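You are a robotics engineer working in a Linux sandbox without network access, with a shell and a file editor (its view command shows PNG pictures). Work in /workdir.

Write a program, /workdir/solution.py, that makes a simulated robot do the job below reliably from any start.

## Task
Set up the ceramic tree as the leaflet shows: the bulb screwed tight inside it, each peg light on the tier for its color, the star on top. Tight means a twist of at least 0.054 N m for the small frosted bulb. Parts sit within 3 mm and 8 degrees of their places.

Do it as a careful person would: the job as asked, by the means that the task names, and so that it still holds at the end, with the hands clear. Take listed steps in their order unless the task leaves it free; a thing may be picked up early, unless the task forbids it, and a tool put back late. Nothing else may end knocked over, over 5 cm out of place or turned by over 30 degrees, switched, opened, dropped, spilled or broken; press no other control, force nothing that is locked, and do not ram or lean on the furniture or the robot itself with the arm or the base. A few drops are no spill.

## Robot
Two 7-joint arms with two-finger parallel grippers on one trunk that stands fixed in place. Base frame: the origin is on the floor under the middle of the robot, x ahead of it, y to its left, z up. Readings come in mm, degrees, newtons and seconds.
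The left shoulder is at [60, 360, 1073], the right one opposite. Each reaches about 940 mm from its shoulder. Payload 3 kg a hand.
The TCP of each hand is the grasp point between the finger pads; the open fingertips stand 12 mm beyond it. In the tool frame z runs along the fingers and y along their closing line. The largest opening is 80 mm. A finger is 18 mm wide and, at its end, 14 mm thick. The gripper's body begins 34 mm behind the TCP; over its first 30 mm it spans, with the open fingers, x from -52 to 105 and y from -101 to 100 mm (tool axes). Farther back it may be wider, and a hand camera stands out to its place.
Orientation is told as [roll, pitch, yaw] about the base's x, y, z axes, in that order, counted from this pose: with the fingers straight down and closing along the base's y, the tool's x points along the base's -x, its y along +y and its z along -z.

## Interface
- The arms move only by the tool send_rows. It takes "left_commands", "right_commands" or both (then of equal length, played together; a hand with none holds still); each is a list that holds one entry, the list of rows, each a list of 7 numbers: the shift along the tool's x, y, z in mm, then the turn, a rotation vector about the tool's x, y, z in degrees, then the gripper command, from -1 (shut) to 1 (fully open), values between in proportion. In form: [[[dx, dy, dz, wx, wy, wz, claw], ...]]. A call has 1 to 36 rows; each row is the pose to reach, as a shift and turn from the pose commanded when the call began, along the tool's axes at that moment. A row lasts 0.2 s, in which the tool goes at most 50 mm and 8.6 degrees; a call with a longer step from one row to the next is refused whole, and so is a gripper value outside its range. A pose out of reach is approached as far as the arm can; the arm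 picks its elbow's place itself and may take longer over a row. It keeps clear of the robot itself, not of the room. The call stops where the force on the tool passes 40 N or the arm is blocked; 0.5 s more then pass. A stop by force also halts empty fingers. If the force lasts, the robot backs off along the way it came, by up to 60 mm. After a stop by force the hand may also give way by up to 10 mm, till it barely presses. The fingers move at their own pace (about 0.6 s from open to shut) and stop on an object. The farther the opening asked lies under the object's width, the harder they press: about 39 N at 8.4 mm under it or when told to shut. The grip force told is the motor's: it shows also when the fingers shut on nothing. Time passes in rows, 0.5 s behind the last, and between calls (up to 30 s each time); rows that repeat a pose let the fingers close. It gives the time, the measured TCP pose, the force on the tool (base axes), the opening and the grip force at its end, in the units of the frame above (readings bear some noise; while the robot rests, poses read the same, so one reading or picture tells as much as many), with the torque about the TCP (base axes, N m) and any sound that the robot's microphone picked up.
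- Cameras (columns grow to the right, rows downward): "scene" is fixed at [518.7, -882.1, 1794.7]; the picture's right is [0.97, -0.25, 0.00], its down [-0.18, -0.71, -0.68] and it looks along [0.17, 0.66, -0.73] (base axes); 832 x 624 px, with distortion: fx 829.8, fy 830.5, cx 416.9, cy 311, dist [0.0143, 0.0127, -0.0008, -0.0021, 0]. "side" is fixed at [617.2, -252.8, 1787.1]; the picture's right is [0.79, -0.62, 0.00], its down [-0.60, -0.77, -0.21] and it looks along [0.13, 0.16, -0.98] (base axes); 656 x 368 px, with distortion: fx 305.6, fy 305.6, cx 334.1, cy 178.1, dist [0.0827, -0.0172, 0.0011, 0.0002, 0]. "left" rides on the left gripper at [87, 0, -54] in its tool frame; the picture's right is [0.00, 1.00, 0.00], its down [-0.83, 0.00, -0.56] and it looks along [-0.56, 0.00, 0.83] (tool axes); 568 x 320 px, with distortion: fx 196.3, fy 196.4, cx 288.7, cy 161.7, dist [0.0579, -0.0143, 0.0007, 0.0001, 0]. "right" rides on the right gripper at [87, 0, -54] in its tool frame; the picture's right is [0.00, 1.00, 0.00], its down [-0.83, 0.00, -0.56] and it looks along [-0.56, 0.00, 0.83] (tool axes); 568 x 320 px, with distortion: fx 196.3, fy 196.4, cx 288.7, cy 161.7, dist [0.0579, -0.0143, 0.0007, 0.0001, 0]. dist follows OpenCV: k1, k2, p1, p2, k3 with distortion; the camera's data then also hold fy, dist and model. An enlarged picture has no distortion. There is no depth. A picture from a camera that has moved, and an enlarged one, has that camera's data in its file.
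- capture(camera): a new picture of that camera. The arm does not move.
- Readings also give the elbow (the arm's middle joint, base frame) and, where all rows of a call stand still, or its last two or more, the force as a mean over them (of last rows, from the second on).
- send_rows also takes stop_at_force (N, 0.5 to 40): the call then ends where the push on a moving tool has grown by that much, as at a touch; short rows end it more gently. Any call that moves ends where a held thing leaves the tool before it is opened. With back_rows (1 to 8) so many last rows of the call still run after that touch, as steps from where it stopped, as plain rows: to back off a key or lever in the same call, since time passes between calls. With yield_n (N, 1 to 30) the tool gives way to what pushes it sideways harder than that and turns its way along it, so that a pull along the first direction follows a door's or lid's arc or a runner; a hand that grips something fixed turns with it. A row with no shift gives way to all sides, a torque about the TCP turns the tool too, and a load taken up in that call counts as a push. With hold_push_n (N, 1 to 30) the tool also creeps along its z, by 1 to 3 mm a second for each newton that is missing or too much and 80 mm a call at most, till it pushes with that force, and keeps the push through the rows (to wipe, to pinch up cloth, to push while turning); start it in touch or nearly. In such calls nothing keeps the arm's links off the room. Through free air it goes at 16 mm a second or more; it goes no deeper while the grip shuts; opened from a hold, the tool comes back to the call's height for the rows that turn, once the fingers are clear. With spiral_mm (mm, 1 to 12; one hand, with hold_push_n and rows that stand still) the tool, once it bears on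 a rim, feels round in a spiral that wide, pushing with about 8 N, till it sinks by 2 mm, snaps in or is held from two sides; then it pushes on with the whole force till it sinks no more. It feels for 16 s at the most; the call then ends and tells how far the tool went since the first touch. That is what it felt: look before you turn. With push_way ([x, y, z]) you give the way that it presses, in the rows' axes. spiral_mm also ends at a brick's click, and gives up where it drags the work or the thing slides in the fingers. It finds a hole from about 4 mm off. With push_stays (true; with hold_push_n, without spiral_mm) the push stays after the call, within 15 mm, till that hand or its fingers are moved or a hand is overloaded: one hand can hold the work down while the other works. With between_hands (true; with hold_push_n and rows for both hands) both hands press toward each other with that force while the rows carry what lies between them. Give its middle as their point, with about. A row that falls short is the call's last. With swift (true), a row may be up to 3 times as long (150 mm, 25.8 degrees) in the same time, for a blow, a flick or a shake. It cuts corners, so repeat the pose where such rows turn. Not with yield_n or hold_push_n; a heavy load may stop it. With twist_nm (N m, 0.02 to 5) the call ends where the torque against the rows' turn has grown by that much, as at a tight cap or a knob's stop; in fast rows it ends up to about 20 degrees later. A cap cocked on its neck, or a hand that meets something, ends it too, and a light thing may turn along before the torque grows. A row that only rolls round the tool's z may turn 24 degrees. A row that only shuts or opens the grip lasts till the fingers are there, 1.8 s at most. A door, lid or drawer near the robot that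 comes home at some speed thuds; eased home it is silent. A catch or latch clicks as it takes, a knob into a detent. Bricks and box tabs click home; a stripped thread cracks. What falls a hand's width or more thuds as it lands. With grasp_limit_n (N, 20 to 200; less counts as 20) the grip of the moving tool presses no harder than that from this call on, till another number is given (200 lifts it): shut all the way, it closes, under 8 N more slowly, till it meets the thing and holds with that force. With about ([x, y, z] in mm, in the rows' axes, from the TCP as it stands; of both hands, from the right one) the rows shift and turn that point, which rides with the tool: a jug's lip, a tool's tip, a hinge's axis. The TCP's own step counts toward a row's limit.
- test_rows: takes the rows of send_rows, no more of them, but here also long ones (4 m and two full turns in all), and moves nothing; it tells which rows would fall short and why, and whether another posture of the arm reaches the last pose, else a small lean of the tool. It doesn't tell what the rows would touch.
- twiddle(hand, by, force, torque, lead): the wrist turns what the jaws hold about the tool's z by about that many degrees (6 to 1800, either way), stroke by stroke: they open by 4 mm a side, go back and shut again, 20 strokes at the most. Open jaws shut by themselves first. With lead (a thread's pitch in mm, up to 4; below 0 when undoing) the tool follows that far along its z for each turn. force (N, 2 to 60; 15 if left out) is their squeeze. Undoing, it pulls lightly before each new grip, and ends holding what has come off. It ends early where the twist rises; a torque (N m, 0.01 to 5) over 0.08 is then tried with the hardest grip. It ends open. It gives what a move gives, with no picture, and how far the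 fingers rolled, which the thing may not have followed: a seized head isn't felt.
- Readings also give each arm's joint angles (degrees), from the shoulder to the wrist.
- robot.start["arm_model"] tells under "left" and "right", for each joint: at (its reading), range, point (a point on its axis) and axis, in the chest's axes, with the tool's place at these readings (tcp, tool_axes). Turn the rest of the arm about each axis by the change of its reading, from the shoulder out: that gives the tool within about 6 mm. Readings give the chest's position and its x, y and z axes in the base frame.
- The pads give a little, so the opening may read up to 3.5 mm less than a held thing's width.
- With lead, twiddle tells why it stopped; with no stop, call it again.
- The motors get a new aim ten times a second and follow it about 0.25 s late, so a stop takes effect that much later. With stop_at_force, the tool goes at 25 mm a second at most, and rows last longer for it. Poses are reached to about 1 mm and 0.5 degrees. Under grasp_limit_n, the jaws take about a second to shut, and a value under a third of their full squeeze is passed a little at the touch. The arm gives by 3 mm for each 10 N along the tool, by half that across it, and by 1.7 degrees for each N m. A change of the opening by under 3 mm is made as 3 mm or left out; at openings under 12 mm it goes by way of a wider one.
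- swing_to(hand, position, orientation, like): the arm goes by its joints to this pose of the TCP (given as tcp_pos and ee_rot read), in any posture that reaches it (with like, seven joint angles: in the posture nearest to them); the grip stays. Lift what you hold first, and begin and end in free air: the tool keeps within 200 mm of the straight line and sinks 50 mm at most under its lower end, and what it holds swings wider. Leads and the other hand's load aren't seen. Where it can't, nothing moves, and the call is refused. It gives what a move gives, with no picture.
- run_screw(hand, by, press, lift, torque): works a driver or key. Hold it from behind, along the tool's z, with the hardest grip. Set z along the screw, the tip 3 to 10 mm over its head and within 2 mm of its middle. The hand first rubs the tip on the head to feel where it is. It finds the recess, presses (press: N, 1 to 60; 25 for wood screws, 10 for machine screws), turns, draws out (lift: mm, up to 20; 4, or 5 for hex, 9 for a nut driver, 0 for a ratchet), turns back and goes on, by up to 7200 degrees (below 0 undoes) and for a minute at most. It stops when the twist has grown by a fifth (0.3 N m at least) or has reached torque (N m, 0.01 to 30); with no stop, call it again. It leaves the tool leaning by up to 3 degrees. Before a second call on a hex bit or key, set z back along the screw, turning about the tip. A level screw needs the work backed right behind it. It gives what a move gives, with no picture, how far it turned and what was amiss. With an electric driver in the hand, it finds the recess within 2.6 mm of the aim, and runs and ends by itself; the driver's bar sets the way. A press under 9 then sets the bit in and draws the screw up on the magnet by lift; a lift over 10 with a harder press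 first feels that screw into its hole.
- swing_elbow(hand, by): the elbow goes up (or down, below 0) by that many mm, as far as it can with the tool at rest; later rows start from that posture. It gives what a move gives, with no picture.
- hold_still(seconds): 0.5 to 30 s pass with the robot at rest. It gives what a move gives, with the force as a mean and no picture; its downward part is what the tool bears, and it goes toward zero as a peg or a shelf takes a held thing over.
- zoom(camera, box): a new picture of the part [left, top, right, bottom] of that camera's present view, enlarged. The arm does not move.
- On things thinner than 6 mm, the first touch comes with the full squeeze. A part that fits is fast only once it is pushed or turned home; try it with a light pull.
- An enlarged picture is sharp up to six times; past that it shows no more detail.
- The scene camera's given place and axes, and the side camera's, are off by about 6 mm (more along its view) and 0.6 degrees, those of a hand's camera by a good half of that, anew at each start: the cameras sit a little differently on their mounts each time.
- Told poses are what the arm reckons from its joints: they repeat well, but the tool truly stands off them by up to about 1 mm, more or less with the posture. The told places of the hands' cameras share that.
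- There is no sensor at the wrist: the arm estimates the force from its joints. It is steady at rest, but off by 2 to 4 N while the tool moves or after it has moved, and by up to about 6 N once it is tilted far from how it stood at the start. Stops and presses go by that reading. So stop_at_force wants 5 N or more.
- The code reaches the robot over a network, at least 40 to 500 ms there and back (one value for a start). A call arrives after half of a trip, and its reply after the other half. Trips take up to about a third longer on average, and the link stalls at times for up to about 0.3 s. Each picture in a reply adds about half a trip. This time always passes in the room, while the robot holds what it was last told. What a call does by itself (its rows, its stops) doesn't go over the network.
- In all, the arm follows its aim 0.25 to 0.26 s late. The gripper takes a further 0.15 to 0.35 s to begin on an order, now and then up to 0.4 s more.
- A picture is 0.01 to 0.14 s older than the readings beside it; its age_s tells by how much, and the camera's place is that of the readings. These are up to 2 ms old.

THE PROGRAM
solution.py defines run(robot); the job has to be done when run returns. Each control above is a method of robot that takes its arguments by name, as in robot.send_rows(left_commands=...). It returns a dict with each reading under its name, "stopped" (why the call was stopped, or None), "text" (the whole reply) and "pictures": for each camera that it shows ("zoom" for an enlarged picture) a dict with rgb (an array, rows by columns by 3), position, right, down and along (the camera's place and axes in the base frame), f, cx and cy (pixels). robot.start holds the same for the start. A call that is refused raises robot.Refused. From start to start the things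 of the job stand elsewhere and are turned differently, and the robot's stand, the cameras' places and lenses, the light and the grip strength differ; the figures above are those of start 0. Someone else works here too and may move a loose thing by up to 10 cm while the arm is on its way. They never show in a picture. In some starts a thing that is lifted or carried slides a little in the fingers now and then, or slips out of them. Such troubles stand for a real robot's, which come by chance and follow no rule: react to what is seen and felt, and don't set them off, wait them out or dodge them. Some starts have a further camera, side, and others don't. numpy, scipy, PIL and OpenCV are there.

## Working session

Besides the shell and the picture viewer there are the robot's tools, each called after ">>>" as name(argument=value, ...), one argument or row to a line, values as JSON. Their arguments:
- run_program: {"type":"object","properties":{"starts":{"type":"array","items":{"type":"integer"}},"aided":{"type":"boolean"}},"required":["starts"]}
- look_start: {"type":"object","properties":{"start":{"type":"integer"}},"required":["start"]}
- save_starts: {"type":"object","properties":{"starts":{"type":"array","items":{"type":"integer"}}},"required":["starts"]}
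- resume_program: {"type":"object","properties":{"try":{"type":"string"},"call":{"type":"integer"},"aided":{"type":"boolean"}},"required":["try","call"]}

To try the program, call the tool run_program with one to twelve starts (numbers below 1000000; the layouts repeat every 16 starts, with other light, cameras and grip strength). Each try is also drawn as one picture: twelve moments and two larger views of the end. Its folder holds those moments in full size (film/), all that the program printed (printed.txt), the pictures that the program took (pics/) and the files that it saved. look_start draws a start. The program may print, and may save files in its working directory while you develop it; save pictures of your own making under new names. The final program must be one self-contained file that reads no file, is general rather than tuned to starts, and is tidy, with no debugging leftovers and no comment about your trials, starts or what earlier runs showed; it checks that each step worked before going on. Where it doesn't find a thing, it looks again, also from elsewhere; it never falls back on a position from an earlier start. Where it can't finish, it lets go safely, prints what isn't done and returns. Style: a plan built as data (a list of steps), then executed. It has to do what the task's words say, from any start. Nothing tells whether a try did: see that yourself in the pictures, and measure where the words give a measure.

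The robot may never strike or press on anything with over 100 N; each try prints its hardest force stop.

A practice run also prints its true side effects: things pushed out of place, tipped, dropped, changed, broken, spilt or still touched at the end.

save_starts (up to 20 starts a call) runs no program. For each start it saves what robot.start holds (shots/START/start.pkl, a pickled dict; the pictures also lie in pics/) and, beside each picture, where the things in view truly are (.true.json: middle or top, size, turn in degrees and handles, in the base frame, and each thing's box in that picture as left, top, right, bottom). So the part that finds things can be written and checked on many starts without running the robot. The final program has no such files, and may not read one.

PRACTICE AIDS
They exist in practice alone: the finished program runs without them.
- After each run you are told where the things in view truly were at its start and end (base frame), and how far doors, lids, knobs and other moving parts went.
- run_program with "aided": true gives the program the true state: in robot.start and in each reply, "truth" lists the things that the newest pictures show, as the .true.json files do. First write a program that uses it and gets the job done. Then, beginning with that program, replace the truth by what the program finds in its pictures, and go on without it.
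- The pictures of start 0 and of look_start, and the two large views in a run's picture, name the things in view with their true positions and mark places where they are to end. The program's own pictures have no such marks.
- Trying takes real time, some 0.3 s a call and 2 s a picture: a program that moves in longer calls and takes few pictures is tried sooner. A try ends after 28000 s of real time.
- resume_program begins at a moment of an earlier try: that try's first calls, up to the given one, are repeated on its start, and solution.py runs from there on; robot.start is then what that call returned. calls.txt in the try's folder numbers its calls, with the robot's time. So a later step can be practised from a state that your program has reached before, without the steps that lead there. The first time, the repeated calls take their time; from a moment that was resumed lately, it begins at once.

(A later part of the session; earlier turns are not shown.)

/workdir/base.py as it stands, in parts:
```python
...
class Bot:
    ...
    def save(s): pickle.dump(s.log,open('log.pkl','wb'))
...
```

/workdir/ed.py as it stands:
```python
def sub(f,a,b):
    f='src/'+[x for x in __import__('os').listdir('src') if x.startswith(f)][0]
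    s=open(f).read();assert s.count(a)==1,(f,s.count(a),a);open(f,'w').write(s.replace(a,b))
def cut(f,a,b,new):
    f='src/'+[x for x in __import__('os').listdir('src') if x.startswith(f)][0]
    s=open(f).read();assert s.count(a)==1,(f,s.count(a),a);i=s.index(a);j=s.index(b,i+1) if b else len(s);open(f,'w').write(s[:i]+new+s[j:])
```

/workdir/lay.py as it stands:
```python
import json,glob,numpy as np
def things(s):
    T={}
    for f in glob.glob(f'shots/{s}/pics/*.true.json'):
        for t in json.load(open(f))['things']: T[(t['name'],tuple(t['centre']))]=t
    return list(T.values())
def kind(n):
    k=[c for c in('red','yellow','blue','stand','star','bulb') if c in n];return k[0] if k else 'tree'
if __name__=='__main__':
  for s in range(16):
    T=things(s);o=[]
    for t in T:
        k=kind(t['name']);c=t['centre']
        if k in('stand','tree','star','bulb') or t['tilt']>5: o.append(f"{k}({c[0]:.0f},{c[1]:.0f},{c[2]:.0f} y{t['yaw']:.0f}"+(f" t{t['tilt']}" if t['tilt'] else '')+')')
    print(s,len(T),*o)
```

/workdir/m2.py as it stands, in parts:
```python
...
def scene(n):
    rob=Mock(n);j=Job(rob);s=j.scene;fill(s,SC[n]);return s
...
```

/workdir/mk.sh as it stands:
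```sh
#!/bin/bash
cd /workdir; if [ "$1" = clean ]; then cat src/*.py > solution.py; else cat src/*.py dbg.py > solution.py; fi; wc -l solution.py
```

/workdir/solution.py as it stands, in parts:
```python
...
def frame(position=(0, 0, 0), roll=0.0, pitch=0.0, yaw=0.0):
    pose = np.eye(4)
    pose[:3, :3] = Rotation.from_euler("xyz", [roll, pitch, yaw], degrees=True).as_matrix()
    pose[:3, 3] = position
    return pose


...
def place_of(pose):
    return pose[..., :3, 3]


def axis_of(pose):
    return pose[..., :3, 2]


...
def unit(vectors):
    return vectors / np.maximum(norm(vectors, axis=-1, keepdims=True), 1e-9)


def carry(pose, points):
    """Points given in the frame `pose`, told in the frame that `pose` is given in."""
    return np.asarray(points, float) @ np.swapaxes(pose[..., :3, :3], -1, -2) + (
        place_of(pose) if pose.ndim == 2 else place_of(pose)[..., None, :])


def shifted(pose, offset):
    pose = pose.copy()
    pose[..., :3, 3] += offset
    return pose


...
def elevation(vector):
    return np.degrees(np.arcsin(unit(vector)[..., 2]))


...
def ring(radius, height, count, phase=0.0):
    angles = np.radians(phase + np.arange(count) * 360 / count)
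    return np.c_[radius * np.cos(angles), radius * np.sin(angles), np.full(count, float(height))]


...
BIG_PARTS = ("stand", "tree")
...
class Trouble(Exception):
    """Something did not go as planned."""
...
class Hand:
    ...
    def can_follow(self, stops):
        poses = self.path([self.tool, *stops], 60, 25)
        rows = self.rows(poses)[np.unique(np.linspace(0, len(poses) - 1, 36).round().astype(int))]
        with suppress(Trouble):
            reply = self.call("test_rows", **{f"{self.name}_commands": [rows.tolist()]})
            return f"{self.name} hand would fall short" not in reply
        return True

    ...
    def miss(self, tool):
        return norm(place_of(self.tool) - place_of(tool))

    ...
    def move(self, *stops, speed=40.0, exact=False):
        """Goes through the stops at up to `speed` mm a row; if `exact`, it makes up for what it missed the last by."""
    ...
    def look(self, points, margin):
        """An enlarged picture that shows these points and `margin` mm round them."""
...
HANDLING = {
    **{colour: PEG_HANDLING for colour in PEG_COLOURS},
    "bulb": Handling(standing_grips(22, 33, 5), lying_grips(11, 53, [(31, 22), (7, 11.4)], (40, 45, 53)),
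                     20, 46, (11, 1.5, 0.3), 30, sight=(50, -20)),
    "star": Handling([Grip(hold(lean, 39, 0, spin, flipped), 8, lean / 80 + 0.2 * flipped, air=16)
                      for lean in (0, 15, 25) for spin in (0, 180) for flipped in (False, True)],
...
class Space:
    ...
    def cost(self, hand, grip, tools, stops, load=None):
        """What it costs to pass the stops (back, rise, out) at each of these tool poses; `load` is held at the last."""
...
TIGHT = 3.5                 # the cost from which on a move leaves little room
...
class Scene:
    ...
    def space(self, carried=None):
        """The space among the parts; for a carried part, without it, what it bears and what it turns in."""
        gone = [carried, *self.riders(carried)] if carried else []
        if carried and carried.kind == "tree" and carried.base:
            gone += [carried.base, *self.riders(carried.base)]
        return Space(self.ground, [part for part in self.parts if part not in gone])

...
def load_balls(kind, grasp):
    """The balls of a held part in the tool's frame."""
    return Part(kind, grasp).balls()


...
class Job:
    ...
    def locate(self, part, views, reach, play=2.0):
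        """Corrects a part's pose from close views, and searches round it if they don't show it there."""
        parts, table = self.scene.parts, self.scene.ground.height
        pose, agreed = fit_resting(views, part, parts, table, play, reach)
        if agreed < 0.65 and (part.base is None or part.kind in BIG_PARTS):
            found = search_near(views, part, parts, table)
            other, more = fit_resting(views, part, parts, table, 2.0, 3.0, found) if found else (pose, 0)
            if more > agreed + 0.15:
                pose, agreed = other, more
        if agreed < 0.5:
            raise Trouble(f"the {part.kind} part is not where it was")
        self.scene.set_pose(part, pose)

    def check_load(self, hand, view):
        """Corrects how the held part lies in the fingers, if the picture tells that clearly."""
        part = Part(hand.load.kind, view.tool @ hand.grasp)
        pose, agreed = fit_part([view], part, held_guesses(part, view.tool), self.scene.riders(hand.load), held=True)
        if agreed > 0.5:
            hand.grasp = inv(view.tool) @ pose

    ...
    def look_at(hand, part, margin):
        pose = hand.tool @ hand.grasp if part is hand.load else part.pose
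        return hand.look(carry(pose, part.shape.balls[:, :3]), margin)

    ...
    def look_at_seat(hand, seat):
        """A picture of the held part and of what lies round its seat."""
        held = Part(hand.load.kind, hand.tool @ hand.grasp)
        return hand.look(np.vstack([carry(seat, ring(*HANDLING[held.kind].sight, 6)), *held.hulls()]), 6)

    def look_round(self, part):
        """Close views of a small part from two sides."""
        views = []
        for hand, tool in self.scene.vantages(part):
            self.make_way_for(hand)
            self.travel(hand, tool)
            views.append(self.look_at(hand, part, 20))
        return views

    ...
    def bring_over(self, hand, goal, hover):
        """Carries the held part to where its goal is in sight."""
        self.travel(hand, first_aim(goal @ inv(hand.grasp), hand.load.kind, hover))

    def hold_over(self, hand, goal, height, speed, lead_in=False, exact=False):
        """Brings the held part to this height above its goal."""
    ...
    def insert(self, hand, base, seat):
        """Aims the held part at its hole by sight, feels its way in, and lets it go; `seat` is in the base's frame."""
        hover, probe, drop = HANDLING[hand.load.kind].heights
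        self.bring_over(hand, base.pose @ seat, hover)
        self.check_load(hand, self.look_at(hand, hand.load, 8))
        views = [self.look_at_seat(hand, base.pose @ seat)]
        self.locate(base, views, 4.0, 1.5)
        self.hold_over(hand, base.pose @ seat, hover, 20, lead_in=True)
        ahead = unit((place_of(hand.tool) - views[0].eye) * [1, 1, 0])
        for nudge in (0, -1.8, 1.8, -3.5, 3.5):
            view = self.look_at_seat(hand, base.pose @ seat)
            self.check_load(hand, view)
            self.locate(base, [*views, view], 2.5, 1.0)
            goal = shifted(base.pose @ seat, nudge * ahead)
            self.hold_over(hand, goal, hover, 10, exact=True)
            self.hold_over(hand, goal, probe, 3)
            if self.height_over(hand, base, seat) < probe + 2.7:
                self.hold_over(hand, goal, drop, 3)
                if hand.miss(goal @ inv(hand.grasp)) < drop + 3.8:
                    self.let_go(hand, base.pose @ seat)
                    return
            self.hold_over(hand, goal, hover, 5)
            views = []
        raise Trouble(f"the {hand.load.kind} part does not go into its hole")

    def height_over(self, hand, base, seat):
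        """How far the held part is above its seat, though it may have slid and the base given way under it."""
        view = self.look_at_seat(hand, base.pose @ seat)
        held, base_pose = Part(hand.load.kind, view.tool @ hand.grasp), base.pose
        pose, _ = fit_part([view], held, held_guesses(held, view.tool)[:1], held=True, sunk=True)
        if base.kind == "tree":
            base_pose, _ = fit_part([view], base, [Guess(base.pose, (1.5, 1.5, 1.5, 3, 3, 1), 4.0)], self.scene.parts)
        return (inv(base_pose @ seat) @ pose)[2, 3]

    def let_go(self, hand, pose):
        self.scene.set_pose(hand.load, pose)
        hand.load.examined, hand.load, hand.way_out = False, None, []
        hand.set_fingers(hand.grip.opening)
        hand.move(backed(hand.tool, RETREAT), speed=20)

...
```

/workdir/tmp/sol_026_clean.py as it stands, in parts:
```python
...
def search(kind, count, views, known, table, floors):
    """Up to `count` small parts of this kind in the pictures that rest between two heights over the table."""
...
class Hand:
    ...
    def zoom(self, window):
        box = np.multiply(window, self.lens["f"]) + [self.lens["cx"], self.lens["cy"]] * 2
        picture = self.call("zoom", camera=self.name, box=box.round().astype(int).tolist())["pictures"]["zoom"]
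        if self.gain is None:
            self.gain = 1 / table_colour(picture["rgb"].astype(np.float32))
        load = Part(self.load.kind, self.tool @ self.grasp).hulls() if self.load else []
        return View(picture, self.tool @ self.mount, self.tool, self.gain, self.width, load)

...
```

View /workdir/tmp/m.png

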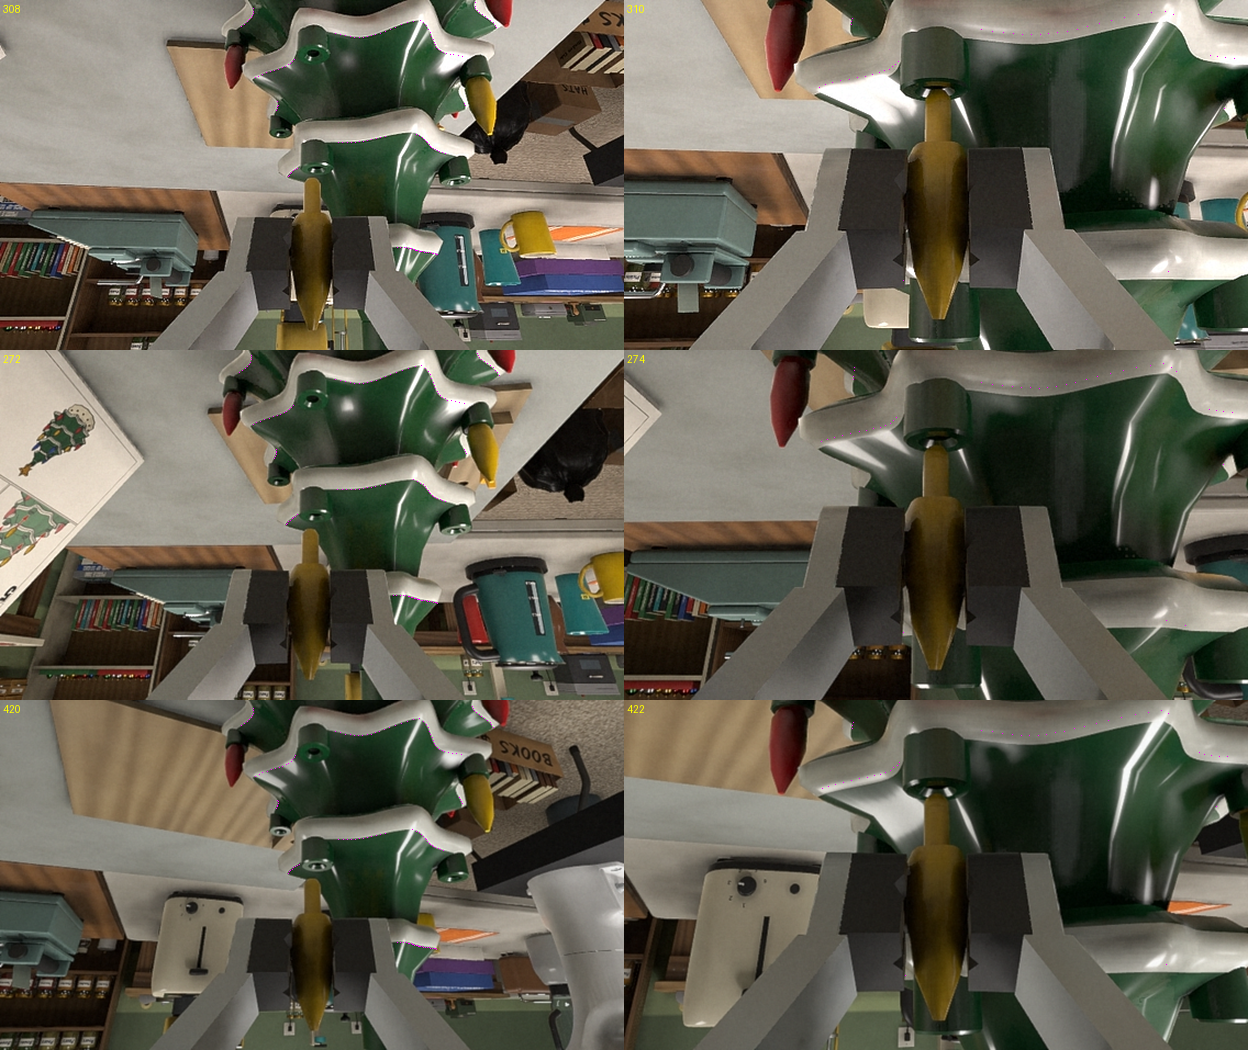

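```bash
cd /workdir && cat > /tmp/x.py <<'E'
from ed import *
cut('g','''        hover, probe, drop = HANDLING[hand.load.kind].heights
        self.bring_over''','''    def height_over''','''        hover, probe, drop = HANDLING[hand.load.kind].heights
        for nudge in (0, -1.8, 1.8, -3.5, 3.5):
            self.bring_over(hand, base.pose @ seat, hover)
            self.check_load(hand, self.look_at(hand, hand.load, 8))
            overview = self.look_down_on(hand, base.pose @ seat)
            self.locate(base, [overview], 4.0, 1.5)
            self.hold_over(hand, base.pose @ seat, hover, 20, lead_in=True)
            view = self.look_at_seat(hand, base.pose @ seat)
            self.check_load(hand, view)
            self.locate(base, [overview, view], 2.5, 1.0)
            goal = shifted(base.pose @ seat, nudge * unit((place_of(hand.tool) - view.eye) * [1, 1, 0]))
            self.hold_over(hand, goal, hover, 10, exact=True)
            self.hold_over(hand, goal, probe, 3)
            if self.height_over(hand, base, seat) < probe + 2.7:
                self.hold_over(hand, goal, drop, 3)
                if hand.miss(goal @ inv(hand.grasp)) < drop + 3.8:
                    self.let_go(hand, base.pose @ seat)
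                    return
            self.hold_over(hand, goal, hover, 5)
            hand.move(*hand.way_out, speed=20)
        raise Trouble(f"the {hand.load.kind} part does not go into its hole")

''')
sub('g','''    def look_round(self, part):''','''    def look_down_on(self, hand, seat):
        """A wide picture of what lies round a seat.  A low camera would see the rims edge on, and is swung up for it."""
        start, load = hand.tool, load_balls(hand.load.kind, hand.grasp)
        lack = elevation(axis_of(start @ hand.mount)) + 30
        tools = np.array([start @ frame(pitch=lack * share) for share in (0.33, 0.67, 1)])
        costs = self.scene.space(hand.load).cost(hand, hand.grip, tools, [(0, 0)], load)
        swing = tools[np.maximum.accumulate(costs) < TIGHT][-1:] if lack > 10 else []
        if len(swing) and hand.can_follow(swing):
            hand.move(*swing, speed=20)
        view = hand.look(carry(seat, ring(*HANDLING[hand.load.kind].sight, 6)), 30)
        if len(swing):
            hand.move(start, speed=20)
        return view

    def look_round(self, part):''')
sub('g','''            if more > agreed + 0.15:
''','''            if more > max(agreed + 0.15, 0.78 * (part.kind in BIG_PARTS)):
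''')
E
cat ed.py; PYTHONPATH=. python3 /tmp/x.py && ./mk.sh && OMP_NUM_THREADS=1 python3 mock.py 0,4,5,15 | tail -20; awk 'length>120' solution.py | head -3
```

```text
def sub(f,a,b):
    f='src/'+[x for x in __import__('os').listdir('src') if x.startswith(f)][0]
    s=open(f).read();assert s.count(a)==1,(f,s.count(a),a);open(f,'w').write(s.replace(a,b))
def cut(f,a,b,new):
    f='src/'+[x for x in __import__('os').listdir('src') if x.startswith(f)][0]
    s=open(f).read();assert s.count(a)==1,(f,s.count(a),a);i=s.index(a);j=s.index(b,i+1) if b else len(s);open(f,'w').write(s[:i]+new+s[j:])
2364 solution.py
The tree is set up.
0 OK site [669.9  50.  750.9] t13 calls 319 rows 3187 Rblue~0.2 Lbulb~2.9 Lstan~0.9 Lbulb>1.2 Rred~5.0 Ltree>0.0 Rred>1.2 Rred>0.3 Rred>0.6 Rtree>0.4 Rred>0.3 Rred>3.4 Ryell>0.4 Lyell>0.4 Ltree>0.3 Ryell>1.2 Ryell>1.2 Rblue>1.3 Rblue>1.3 Rblue~3.0 Rtree>0.2 Rblue>2.5 Lstar>0.0
The tree is set up.
4 OK site [669.9  20.  750.4] t7 calls 302 rows 3000 Lbulb~2.9 Rred~0.8 Rred~5.3 Rstan~0.9 Lbulb>1.7 Ltree>0.0 Rred>0.7 Rred>0.5 Rred>0.7 Ltree>0.4 Rred>0.3 Rred>0.5 Ryell>0.9 Ryell>1.4 Ryell>1.8 Ltree>0.2 Ryell>0.3 Lblue>0.6 Rblue>0.5 Ltree>0.2 Rblue>1.3 Lstar>0.0
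The tree is set up.
5 OK site [769.9 110.  751.5] t7 calls 309 rows 2966 Lbulb~5.9 Rred~5.1 Rred~2.0 Lstan~0.2 Rbulb>1.4 Ltree>0.2 Rred>0.4 Lred>0.3 Lred>1.3 Ltree>0.8 Lred>0.4 Ltree>0.7 Rred>0.5 Ryell>0.6 Lyell>1.8 Lyell>1.9 Ltree>0.6 Ryell>0.3 Lblue>0.7 Rblue>2.6 Ltree>0.5 Lblue>1.5 Lstar>0.4
The tree is set up.
15 OK site [730.1  40.  751.3] t15 calls 336 rows 3125 Lred~0.4 Ryell~0.0 Lbulb~6.2 Rred~4.1 Lstan~1.2 Lbulb>1.9 Ltree>0.0 Rred>0.4 Rred>0.4 Lred>0.5 Ltree>0.4 Rred>1.0 Ltree>0.1 Rred>3.0 Ryell>0.3 Ryell>1.3 Ltree>0.5 Ryell>1.0 Rblue~0.4 Ryell>0.6 Rblue>0.7 Rblue>2.6 Ltree>0.3 Rblue>1.2 Lstar>0.3
        """A wide picture of what lies round a seat.  A low camera would see the rims edge on, and is swung up for it."""
    return f"ERR {c - t['centre']} tilt {tilt_of(pose):.1f}/{t['tilt']}" + (f" yaw {yaw_of(pose):.1f}/{t['yaw']}" if kind in ('tree', 'star', 'stand') else '')
        new = [np.array(t['centre'], float) for t in T if t['name'] == name]; old = _W.setdefault(name, []); n = COUNTS.get(_kind(name), 1)
```

```bash
cd /workdir && cat > /tmp/x.py <<'E'
from ed import *
cut('g','''    def look_down_on''','''    def look_round''','''    def look_down_on(self, hand, seat):
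        """A wide picture of what lies round a seat; a low camera, which sees the rims edge on, is swung up for it."""
        start, load = hand.tool, load_balls(hand.load.kind, hand.grasp)
        lack = elevation(axis_of(start @ hand.mount)) + 30
        tools = np.array([start @ frame(pitch=lack * share) for share in (0.33, 0.67, 1)])
        costs = self.scene.space(hand.load).cost(hand, hand.grip, tools, [(0, 0)], load)
        free = tools[np.maximum.accumulate(costs) < 2]
        swings = lack > 10 and len(free) and hand.can_follow(free)
        if swings:
            hand.move(free[-1], speed=20)
        view = hand.look(carry(seat, ring(*HANDLING[hand.load.kind].sight, 6)), 30)
        if swings:
            hand.move(start, speed=20)
        return view

''')
E
PYTHONPATH=. python3 /tmp/x.py; cat pv.py; for s in 3002 3004 3011; do echo == $s; cat runs/026_start$s/printed.txt; python3 pv.py 026_start$s; done; sed -n 1,5p runs/026_start3004/calls.txt | cut -c1-250
```

```text
"""pv.py RUN -> list surveys;  pv.py RUN a b -> montage of the pictures a..b"""
import sys,glob,json,numpy as np
from PIL import Image,ImageDraw
d=glob.glob(f'runs/{sys.argv[1]}*')[0]
P=[(f,json.load(open(f))) for f in sorted(glob.glob(d+'/pics/*zoom*.json'))]
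num=lambda f:int(f.split('/')[-1].split('_')[0])
if len(sys.argv)==2:
    print([num(f) for f,j in P if j['position'][2]>1120 and abs(j['position'][1]-330)<25])
else:
    a,b=int(sys.argv[2]),int(sys.argv[3]); S=[(f,j) for f,j in P if a<=num(f)<=b]
    w=int(sys.argv[4]) if len(sys.argv)>4 else 400; n=1600//w; h=w*9//16
    W=Image.new('RGB',(n*w,(len(S)+n-1)//n*h))
    for k,(f,j) in enumerate(S):
        im=Image.open(f[:-4]+'png').convert('RGB').resize((w,h)); ImageDraw.Draw(im).text((3,3),f"{num(f)} {np.round(j['position']).astype(int)}",fill=(255,0,255)); W.paste(im,(k%n*w,k//n*h))
    W.save('tmp/m.png')
== 3002
Could not set the yellow pegs into their tier: the tree part did not go all the way down.
The tree is set up.
[5, 6, 15, 402]
== 3004
Could not set the stand within reach: the fingers missed the stand part.
The tree is set up.
[5, 6, 15, 50]
== 3011
Could not look closely at the parts that lie: the bulb part is not where it was.
Could not set the star on top: the star part is not in its seat.
The tree is set up.
[5, 6, 15, 84, 548]
1 2.6 s send_rows
2 6.2 s send_rows
3 8.7 s send_rows
4 8.8 s zoom
5 9.0 s zoom
```

```bash
cd /workdir && python3 pv.py 026_start3004 28 49 400 && cp tmp/m.png tmp/m1.png && python3 pv.py 026_start3002 380 401 400 && python3 - <<'E'
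from PIL import Image
a,b=Image.open('tmp/m1.png'),Image.open('tmp/m.png');M=Image.new('RGB',(1600,a.height+b.height+8),'white');M.paste(a);M.paste(b,(0,a.height+8));M.save('tmp/m.png');print(M.size)
E
```

```text
(1600, 683)
```

View /workdir/tmp/m.png

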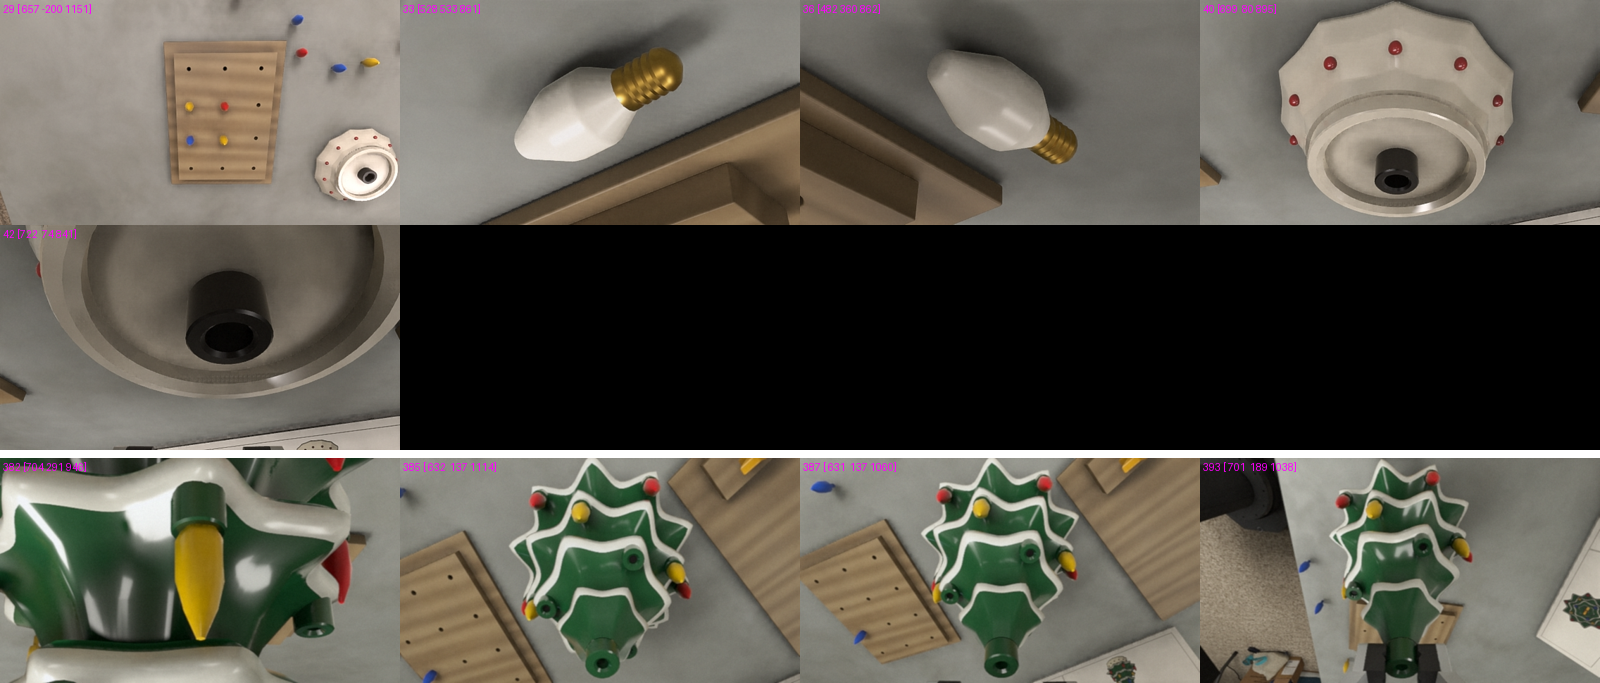

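```bash
cd /workdir && python3 - <<'E'
import glob,re,collections
W=collections.defaultdict(list)
for f in sorted(glob.glob('runs/02[1-7]_*/dbg.txt')):
    k=None
    for l in open(f):
        if 'MOVE' in l: k=(l.split('MOVE')[1].split()[1],l.split()[-1]);k=('peg' if k[0] in('red','yellow','blue') else k[0],k[1]);n=0
        if 'grasp_limit_n' in l and k and n==0: W[k].append(float(re.search(r' w ([\d.]+)',l).group(1)));n=1
for k,v in W.items(): v.sort();print(k,len(v),v[:5],v[len(v)//2],v[-3:])
E
sed -n 38,52p runs/026_start3004/calls.txt; grep -n "MOVE.*stand" -A9 runs/027_start3004/dbg.txt | cut -c1-170 | head -14
```

```text
('peg', '11.6') 557 [10.6, 10.6, 10.6, 10.6, 10.7] 11.3 [11.7, 11.7, 11.8]
('stand', '22') 40 [20.9, 20.9, 20.9, 20.9, 20.9] 21.1 [21.8, 21.8, 21.9]
('bulb', '53') 7 [52.3, 52.3, 52.4, 52.4, 52.5] 52.4 [52.5, 52.5, 52.6]
('bulb', '22') 95 [19.3, 20.7, 20.8, 20.9, 20.9] 21.1 [24.3, 24.3, 24.4]
('peg', '39') 8 [37.9, 38.0, 38.0, 38.1, 38.1] 38.1 [38.2, 38.2, 38.3]
('tree', '18') 156 [16.8, 16.8, 17.1, 17.1, 17.1] 17.3 [18.8, 18.8, 19.1]
('star', '8') 41 [7.6, 7.6, 7.6, 7.6, 7.6] 7.8 [7.9, 7.9, 8.0]
('bulb', '11.4') 10 [10.1, 10.2, 10.3, 10.3, 10.3] 10.4 [10.4, 10.9, 11.1]
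38 71.3 s send_rows
39 71.4 s zoom
40 74.1 s send_rows
41 74.2 s zoom
42 76.5 s send_rows
43 76.6 s zoom
44 80.1 s send_rows
45 82.3 s swing_to
46 84.5 s send_rows
47 84.7 s zoom
48 87.3 s send_rows
49 87.5 s zoom
50 89.8 s send_rows
51 89.9 s zoom
52 97.6 s send_rows
36:[  29   52.5] MOVE left stand park up [826.3  51.2 803.5] [ -0.  -22.  -12.3] -> [770.   80.  803.5] [  0. -22. -15.] cost 0.26 skew 0.0 w 22
37-[  30   58.3]      send_rows l [796.6  58.2 877.5] [ -0.1 -22.2 -12.1] w 34.0 F [ 1.3 -0.2 -0.9] Tz 0.06 J [ 49  55 -34  80  38  34  -8] E [ 291  166 1198]   
38-[  31   58.3]   fit locate stand [31] q 0.99 moved [ 2.5 -1.5 -3.4] turn [ 0.   0.  -0.1] ERR [-0.2 -0.3  0.1] tilt 0.0/0 yaw 17.6/-72.0
39-[  32   60.5]      send_rows l [819.7  52.  823.3] [  0.  -21.9 -12.6] w 34.0 F [-0.2  2.4  0.1] Tz 0.03 J [ 44  65 -31  69  38  34  -7] E [ 318  172 1144]   
40-[  33   60.5]   fit locate stand [31, 33] q 0.89 moved [ 0.5 -0.1 -0.3] turn [0. 0. 0.] ERR [ 0.3 -0.5 -0.2] tilt 0.0/0 yaw 17.6/-72.0
41-[  34   62.9]      send_rows l [829.4  49.5 799.8] [  0.  -21.9 -12.6] w 34.0 F [-0.1  0.2 -1.6] Tz 0.1 J [ 42  70 -30  62  37  34  -5] E [ 328  178 1116]   
42-[  35   64.7]      send_rows l [829.4  49.4 799.9] [  0.  -21.9 -12.5] w 21.1 F [-0.8  0.4 -1.3] Tz 0.05 J [ 42  70 -30  62  37  34  -5] E [ 328  178 1116] {'grasp_lim
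43-[  36   66.2]      send_rows l [828.9  49.7 812.1] [  0.  -21.9 -12.6] w 21.1 F [ 0.8 -0.4 -5. ] Tz 0.14 J [ 42  68 -31  64  37  35  -5] E [ 326  177 1126]   
44-[  37   68.4]      send_rows l [769.5  79.9 812.3] [ -0.2 -21.7 -15. ] w 21.1 F [ 0.9 -1.  -5.1] Tz 0.09 J [ 47  56 -28  87  42  25 -18] E [ 295  168 1192]   
45-[  38   68.4]   fit check_load stand [38] q 0.92 moved [ 0.5 -0.2 -2.5] turn [-0.3 -0.6 -0.1] ERR [-0.  -0.3 -0.8] tilt 0.6/0 yaw 15.0/-75.0
```

```bash
cd /workdir && sed -n 24,40p runs/026_start3004/calls.txt | tr '\n' ';'; echo; ls runs/026_start3004/pics | sed -n 1,30p | grep png | tr '\n' ' '; echo; python3 - <<'E'
L=open('runs/026_start3002/calls.txt').read().split('\n')
sw=[l for l in L if 'swing' in l];print(sw[-12:])
import glob
print(len(L))
Z=[l.split()[0] for l in L if 'zoom' in l];P=sorted(int(f.split('/')[-1].split('_')[0]) for f in glob.glob('runs/026_start3002/pics/*zoom.png'))
print([(p,z) for p,z in zip(P,Z) if 380<p<405])
E
```

```text
24 43.2 s send_rows;25 46.6 s send_rows;26 46.7 s zoom;27 51.2 s send_rows;28 51.3 s zoom;29 51.9 s test_rows;30 56.8 s send_rows;31 56.9 s zoom;32 58.9 s send_rows;33 59.0 s zoom;34 61.7 s send_rows;35 63.6 s send_rows;36 65.4 s send_rows;37 67.2 s send_rows;38 71.3 s send_rows;39 71.4 s zoom;40 74.1 s send_rows;
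000_left.png 000_right.png 000_scene.png 000_side.png 005_zoom.png 006_zoom.png 010_zoom.png 011_zoom.png 015_zoom.png 018_zoom.png 020_zoom.png 024_zoom.png 027_zoom.png 029_zoom.png 033_zoom.png 
['30 65.4 s swing_to', '127 343.2 s swing_to', '133 361.9 s swing_to', '195 472.9 s swing_to', '254 575.8 s swing_to', '317 691.1 s swing_to', '386 821.1 s swing_to', '428 896.8 s swing_to']
503
[(382, '337'), (385, '340'), (387, '342'), (393, '347'), (402, '356'), (404, '358')]
```

```bash
cd /workdir && cat > solution.py <<'E'
def run(robot):
    print({k: v for k, v in robot.start.items() if k.startswith(("left_", "right_")) and "joint" not in k and "elbow" not in k}, robot.start.get("stopped"))
    robot.capture(camera="left"); robot.capture(camera="right")
E
sed -n 343,352p runs/026_start3002/calls.txt | tr '\n' ';'
```

```text
343 738.4 s send_rows;344 740.3 s send_rows;345 741.8 s send_rows;346 745.4 s send_rows;347 745.6 s zoom;348 747.3 s send_rows;349 749.1 s send_rows;350 750.5 s send_rows;351 754.3 s send_rows;352 756.0 s send_rows;
```

>>> resume_program(
  try="026_start3004",
  call=35,
)

```text
start 3004: the program ran to its end; ended at 64 s after 2 calls; force stops 0; side effects: none; picture: runs/028_start3004/film.png
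truly, at the start (base frame, mm): white tree stand middle [829.0, 50.0, 774.0], turned -72.0 degrees; green ceramic tree middle [751.0, 294.0, 857.0], turned -112.0 degrees; red peg light middle [656.0, -67.0, 769.0], turned -98.0 degrees; red peg light middle [639.0, 77.0, 769.0], turned -30.0 degrees; red peg light middle [586.0, -156.0, 769.0], turned 67.0 degrees; red peg light middle [725.0, -170.0, 780.0], turned 180.0 degrees; red peg light middle [675.0, 101.0, 769.0], turned 8.0 degrees; yellow peg light middle [561.0, -126.0, 769.0], turned -128.0 degrees; yellow peg light middle [775.0, -170.0, 780.0], turned 180.0 degrees; yellow peg light middle [669.0, 28.0, 769.0], turned 88.0 degrees; yellow peg light middle [725.0, -220.0, 780.0], turned -180.0 degrees; blue peg light middle [676.0, -13.0, 769.0], turned -37.0 degrees; blue peg light middle [617.0, -78.0, 769.0], turned 139.0 degrees; blue peg light middle [775.0, -220.0, 780.0], turned -180.0 degrees; gold tree star middle [619.0, 298.0, 791.0], turned -110.0 degrees; small frosted bulb middle [593.0, 427.0, 761.0], turned 162.0 degrees
truly, at the end (base frame, mm): white tree stand middle [772.0, 71.0, 774.0], turned -72.0 degrees; green ceramic tree middle [751.0, 294.0, 857.0], turned -112.0 degrees; red peg light middle [656.0, -67.0, 769.0], turned -98.0 degrees; red peg light middle [639.0, 77.0, 769.0], turned -30.0 degrees; red peg light middle [586.0, -156.0, 769.0], turned 67.0 degrees; red peg light middle [725.0, -170.0, 780.0], turned 180.0 degrees; red peg light middle [675.0, 101.0, 769.0], turned 8.0 degrees; yellow peg light middle [561.0, -126.0, 769.0], turned -128.0 degrees; yellow peg light middle [775.0, -170.0, 780.0], turned 180.0 degrees; yellow peg light middle [669.0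, 28.0, 769.0], turned 88.0 degrees; yellow peg light middle [725.0, -220.0, 780.0], turned -180.0 degrees; blue peg light middle [676.0, -13.0, 769.0], turned -37.0 degrees; blue peg light middle [617.0, -78.0, 769.0], turned 139.0 degrees; blue peg light middle [775.0, -220.0, 780.0], turned -180.0 degrees; gold tree star middle [619.0, 298.0, 791.0], turned -110.0 degrees; small frosted bulb middle [593.0, 427.0, 761.0], turned 162.0 degrees
{'left_tcp_pos': [828.8, 49.3, 799.5], 'left_ee_rot': [0.1, -22.0, -12.3], 'left_contact_force': [0.1, -0.2, -1.9], 'left_mean force': [-0.06, -0.18, -1.74], 'left_ft_torque': [0.0, -0.01, 0.13], 'left_width': 0.0, 'left_gripper_force': 34.7, 'right_tcp_pos': [489.4, -450.1, 1103.0], 'right_ee_rot': [0.1, 0.2, -0.1], 'right_contact_force': [-0.7, -0.1, 0.5], 'right_mean force': [-0.68, -0.1, 0.46], 'right_ft_torque': [-0.01, -0.14, 0.0], 'right_width': 50.2, 'right_gripper_force': 0.2} None
```

>>> resume_program(
  try="026_start3002",
  call=349,
)

```text
start 3002: the program ran to its end; ended at 750 s after 2 calls; force stops 0; side effects: ct tree is still touched; picture: runs/029_start3002/film.png
truly, at the start (base frame, mm): white tree stand middle [842.0, 88.0, 774.0], turned -177.0 degrees; green ceramic tree middle [758.0, 373.0, 857.0], turned -69.0 degrees; red peg light middle [619.0, 33.0, 769.0], turned 11.0 degrees; red peg light middle [584.0, -206.0, 769.0], turned -72.0 degrees; red peg light middle [607.0, -1.0, 769.0], turned 115.0 degrees; red peg light middle [715.0, -113.0, 780.0], turned 178.0 degrees; red peg light middle [565.0, 141.0, 769.0], turned 4.0 degrees; yellow peg light middle [622.0, -243.0, 769.0], turned 26.0 degrees; yellow peg light middle [765.0, -115.0, 780.0], turned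 178.0 degrees; yellow peg light middle [679.0, 93.0, 769.0], turned -157.0 degrees; yellow peg light middle [713.0, -163.0, 780.0], turned 178.0 degrees; blue peg light middle [713.0, 35.0, 769.0], turned -58.0 degrees; blue peg light middle [565.0, 27.0, 769.0], turned 67.0 degrees; blue peg light middle [763.0, -165.0, 780.0], turned 178.0 degrees; gold tree star middle [680.0, 259.0, 791.0], turned -68.0 degrees; small frosted bulb middle [590.0, 360.0, 762.0], turned -164.0 degrees
truly, at the end (base frame, mm): white tree stand middle [712.0, 102.0, 774.0], turned 157.0 degrees; green ceramic tree middle [714.0, 104.0, 882.0], turned 158.0 degrees; red peg light middle [653.0, 154.0, 830.0], turned -87.0 degrees; red peg light middle [647.0, 62.0, 830.0], turned -146.0 degrees; red peg light middle [742.0, 175.0, 830.0], turned -57.0 degrees; red peg light middle [732.0, 27.0, 830.0], turned -49.0 degrees; red peg light middle [791.0, 98.0, 830.0], turned -112.0 degrees; yellow peg light middle [622.0, -243.0, 769.0], turned 26.0 degrees; yellow peg light middle [690.0, 156.0, 876.0], turned 111.0 degrees; yellow peg light middle [660.0, 81.0, 876.0], turned -162.0 degrees; yellow peg light middle [767.0, 126.0, 876.0], turned 80.0 degrees; blue peg light middle [578.0, -59.0, 769.0], turned -42.0 degrees; blue peg light middle [565.0, 27.0, 769.0], turned 67.0 degrees; blue peg light middle [763.0, -165.0, 780.0], turned 178.0 degrees; gold tree star middle [680.0, 259.0, 791.0], turned -68.0 degrees; small frosted bulb middle [712.0, 102.0, 811.0], turned 139.0 degrees
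{'left_tcp_pos': [713.1, 102.5, 984.4], 'left_ee_rot': [0.1, 0.3, -89.7], 'left_contact_force': [-2.3, 2.5, 4.5], 'left_mean force': [-2.28, 2.51, 4.46], 'left_ft_torque': [-0.03, 0.0, 0.05], 'left_width': 16.5, 'left_gripper_force': 40.9, 'right_tcp_pos': [489.7, -450.3, 1102.9], 'right_ee_rot': [0.1, -0.2, -0.2], 'right_contact_force': [-0.8, -0.2, -1.3], 'right_mean force': [-0.92, -0.09, -1.39], 'right_ft_torque': [-0.1, 0.07, -0.03], 'right_width': 23.5, 'right_gripper_force': 0.1} None
```

```bash
cd /workdir && ./mk.sh && python3 pv.py 026_start3011 60 83 400 && cp tmp/m.png tmp/m1.png && python3 pv.py 026_start3011 522 547 400 && python3 - <<'E'
from PIL import Image
a,b=Image.open('tmp/m1.png'),Image.open('tmp/m.png');M=Image.new('RGB',(1600,a.height+b.height+8),'white');M.paste(a);M.paste(b,(0,a.height+8));M.save('tmp/m.png');print(M.size)
E
```

```text
2365 solution.py
(1600, 683)
```

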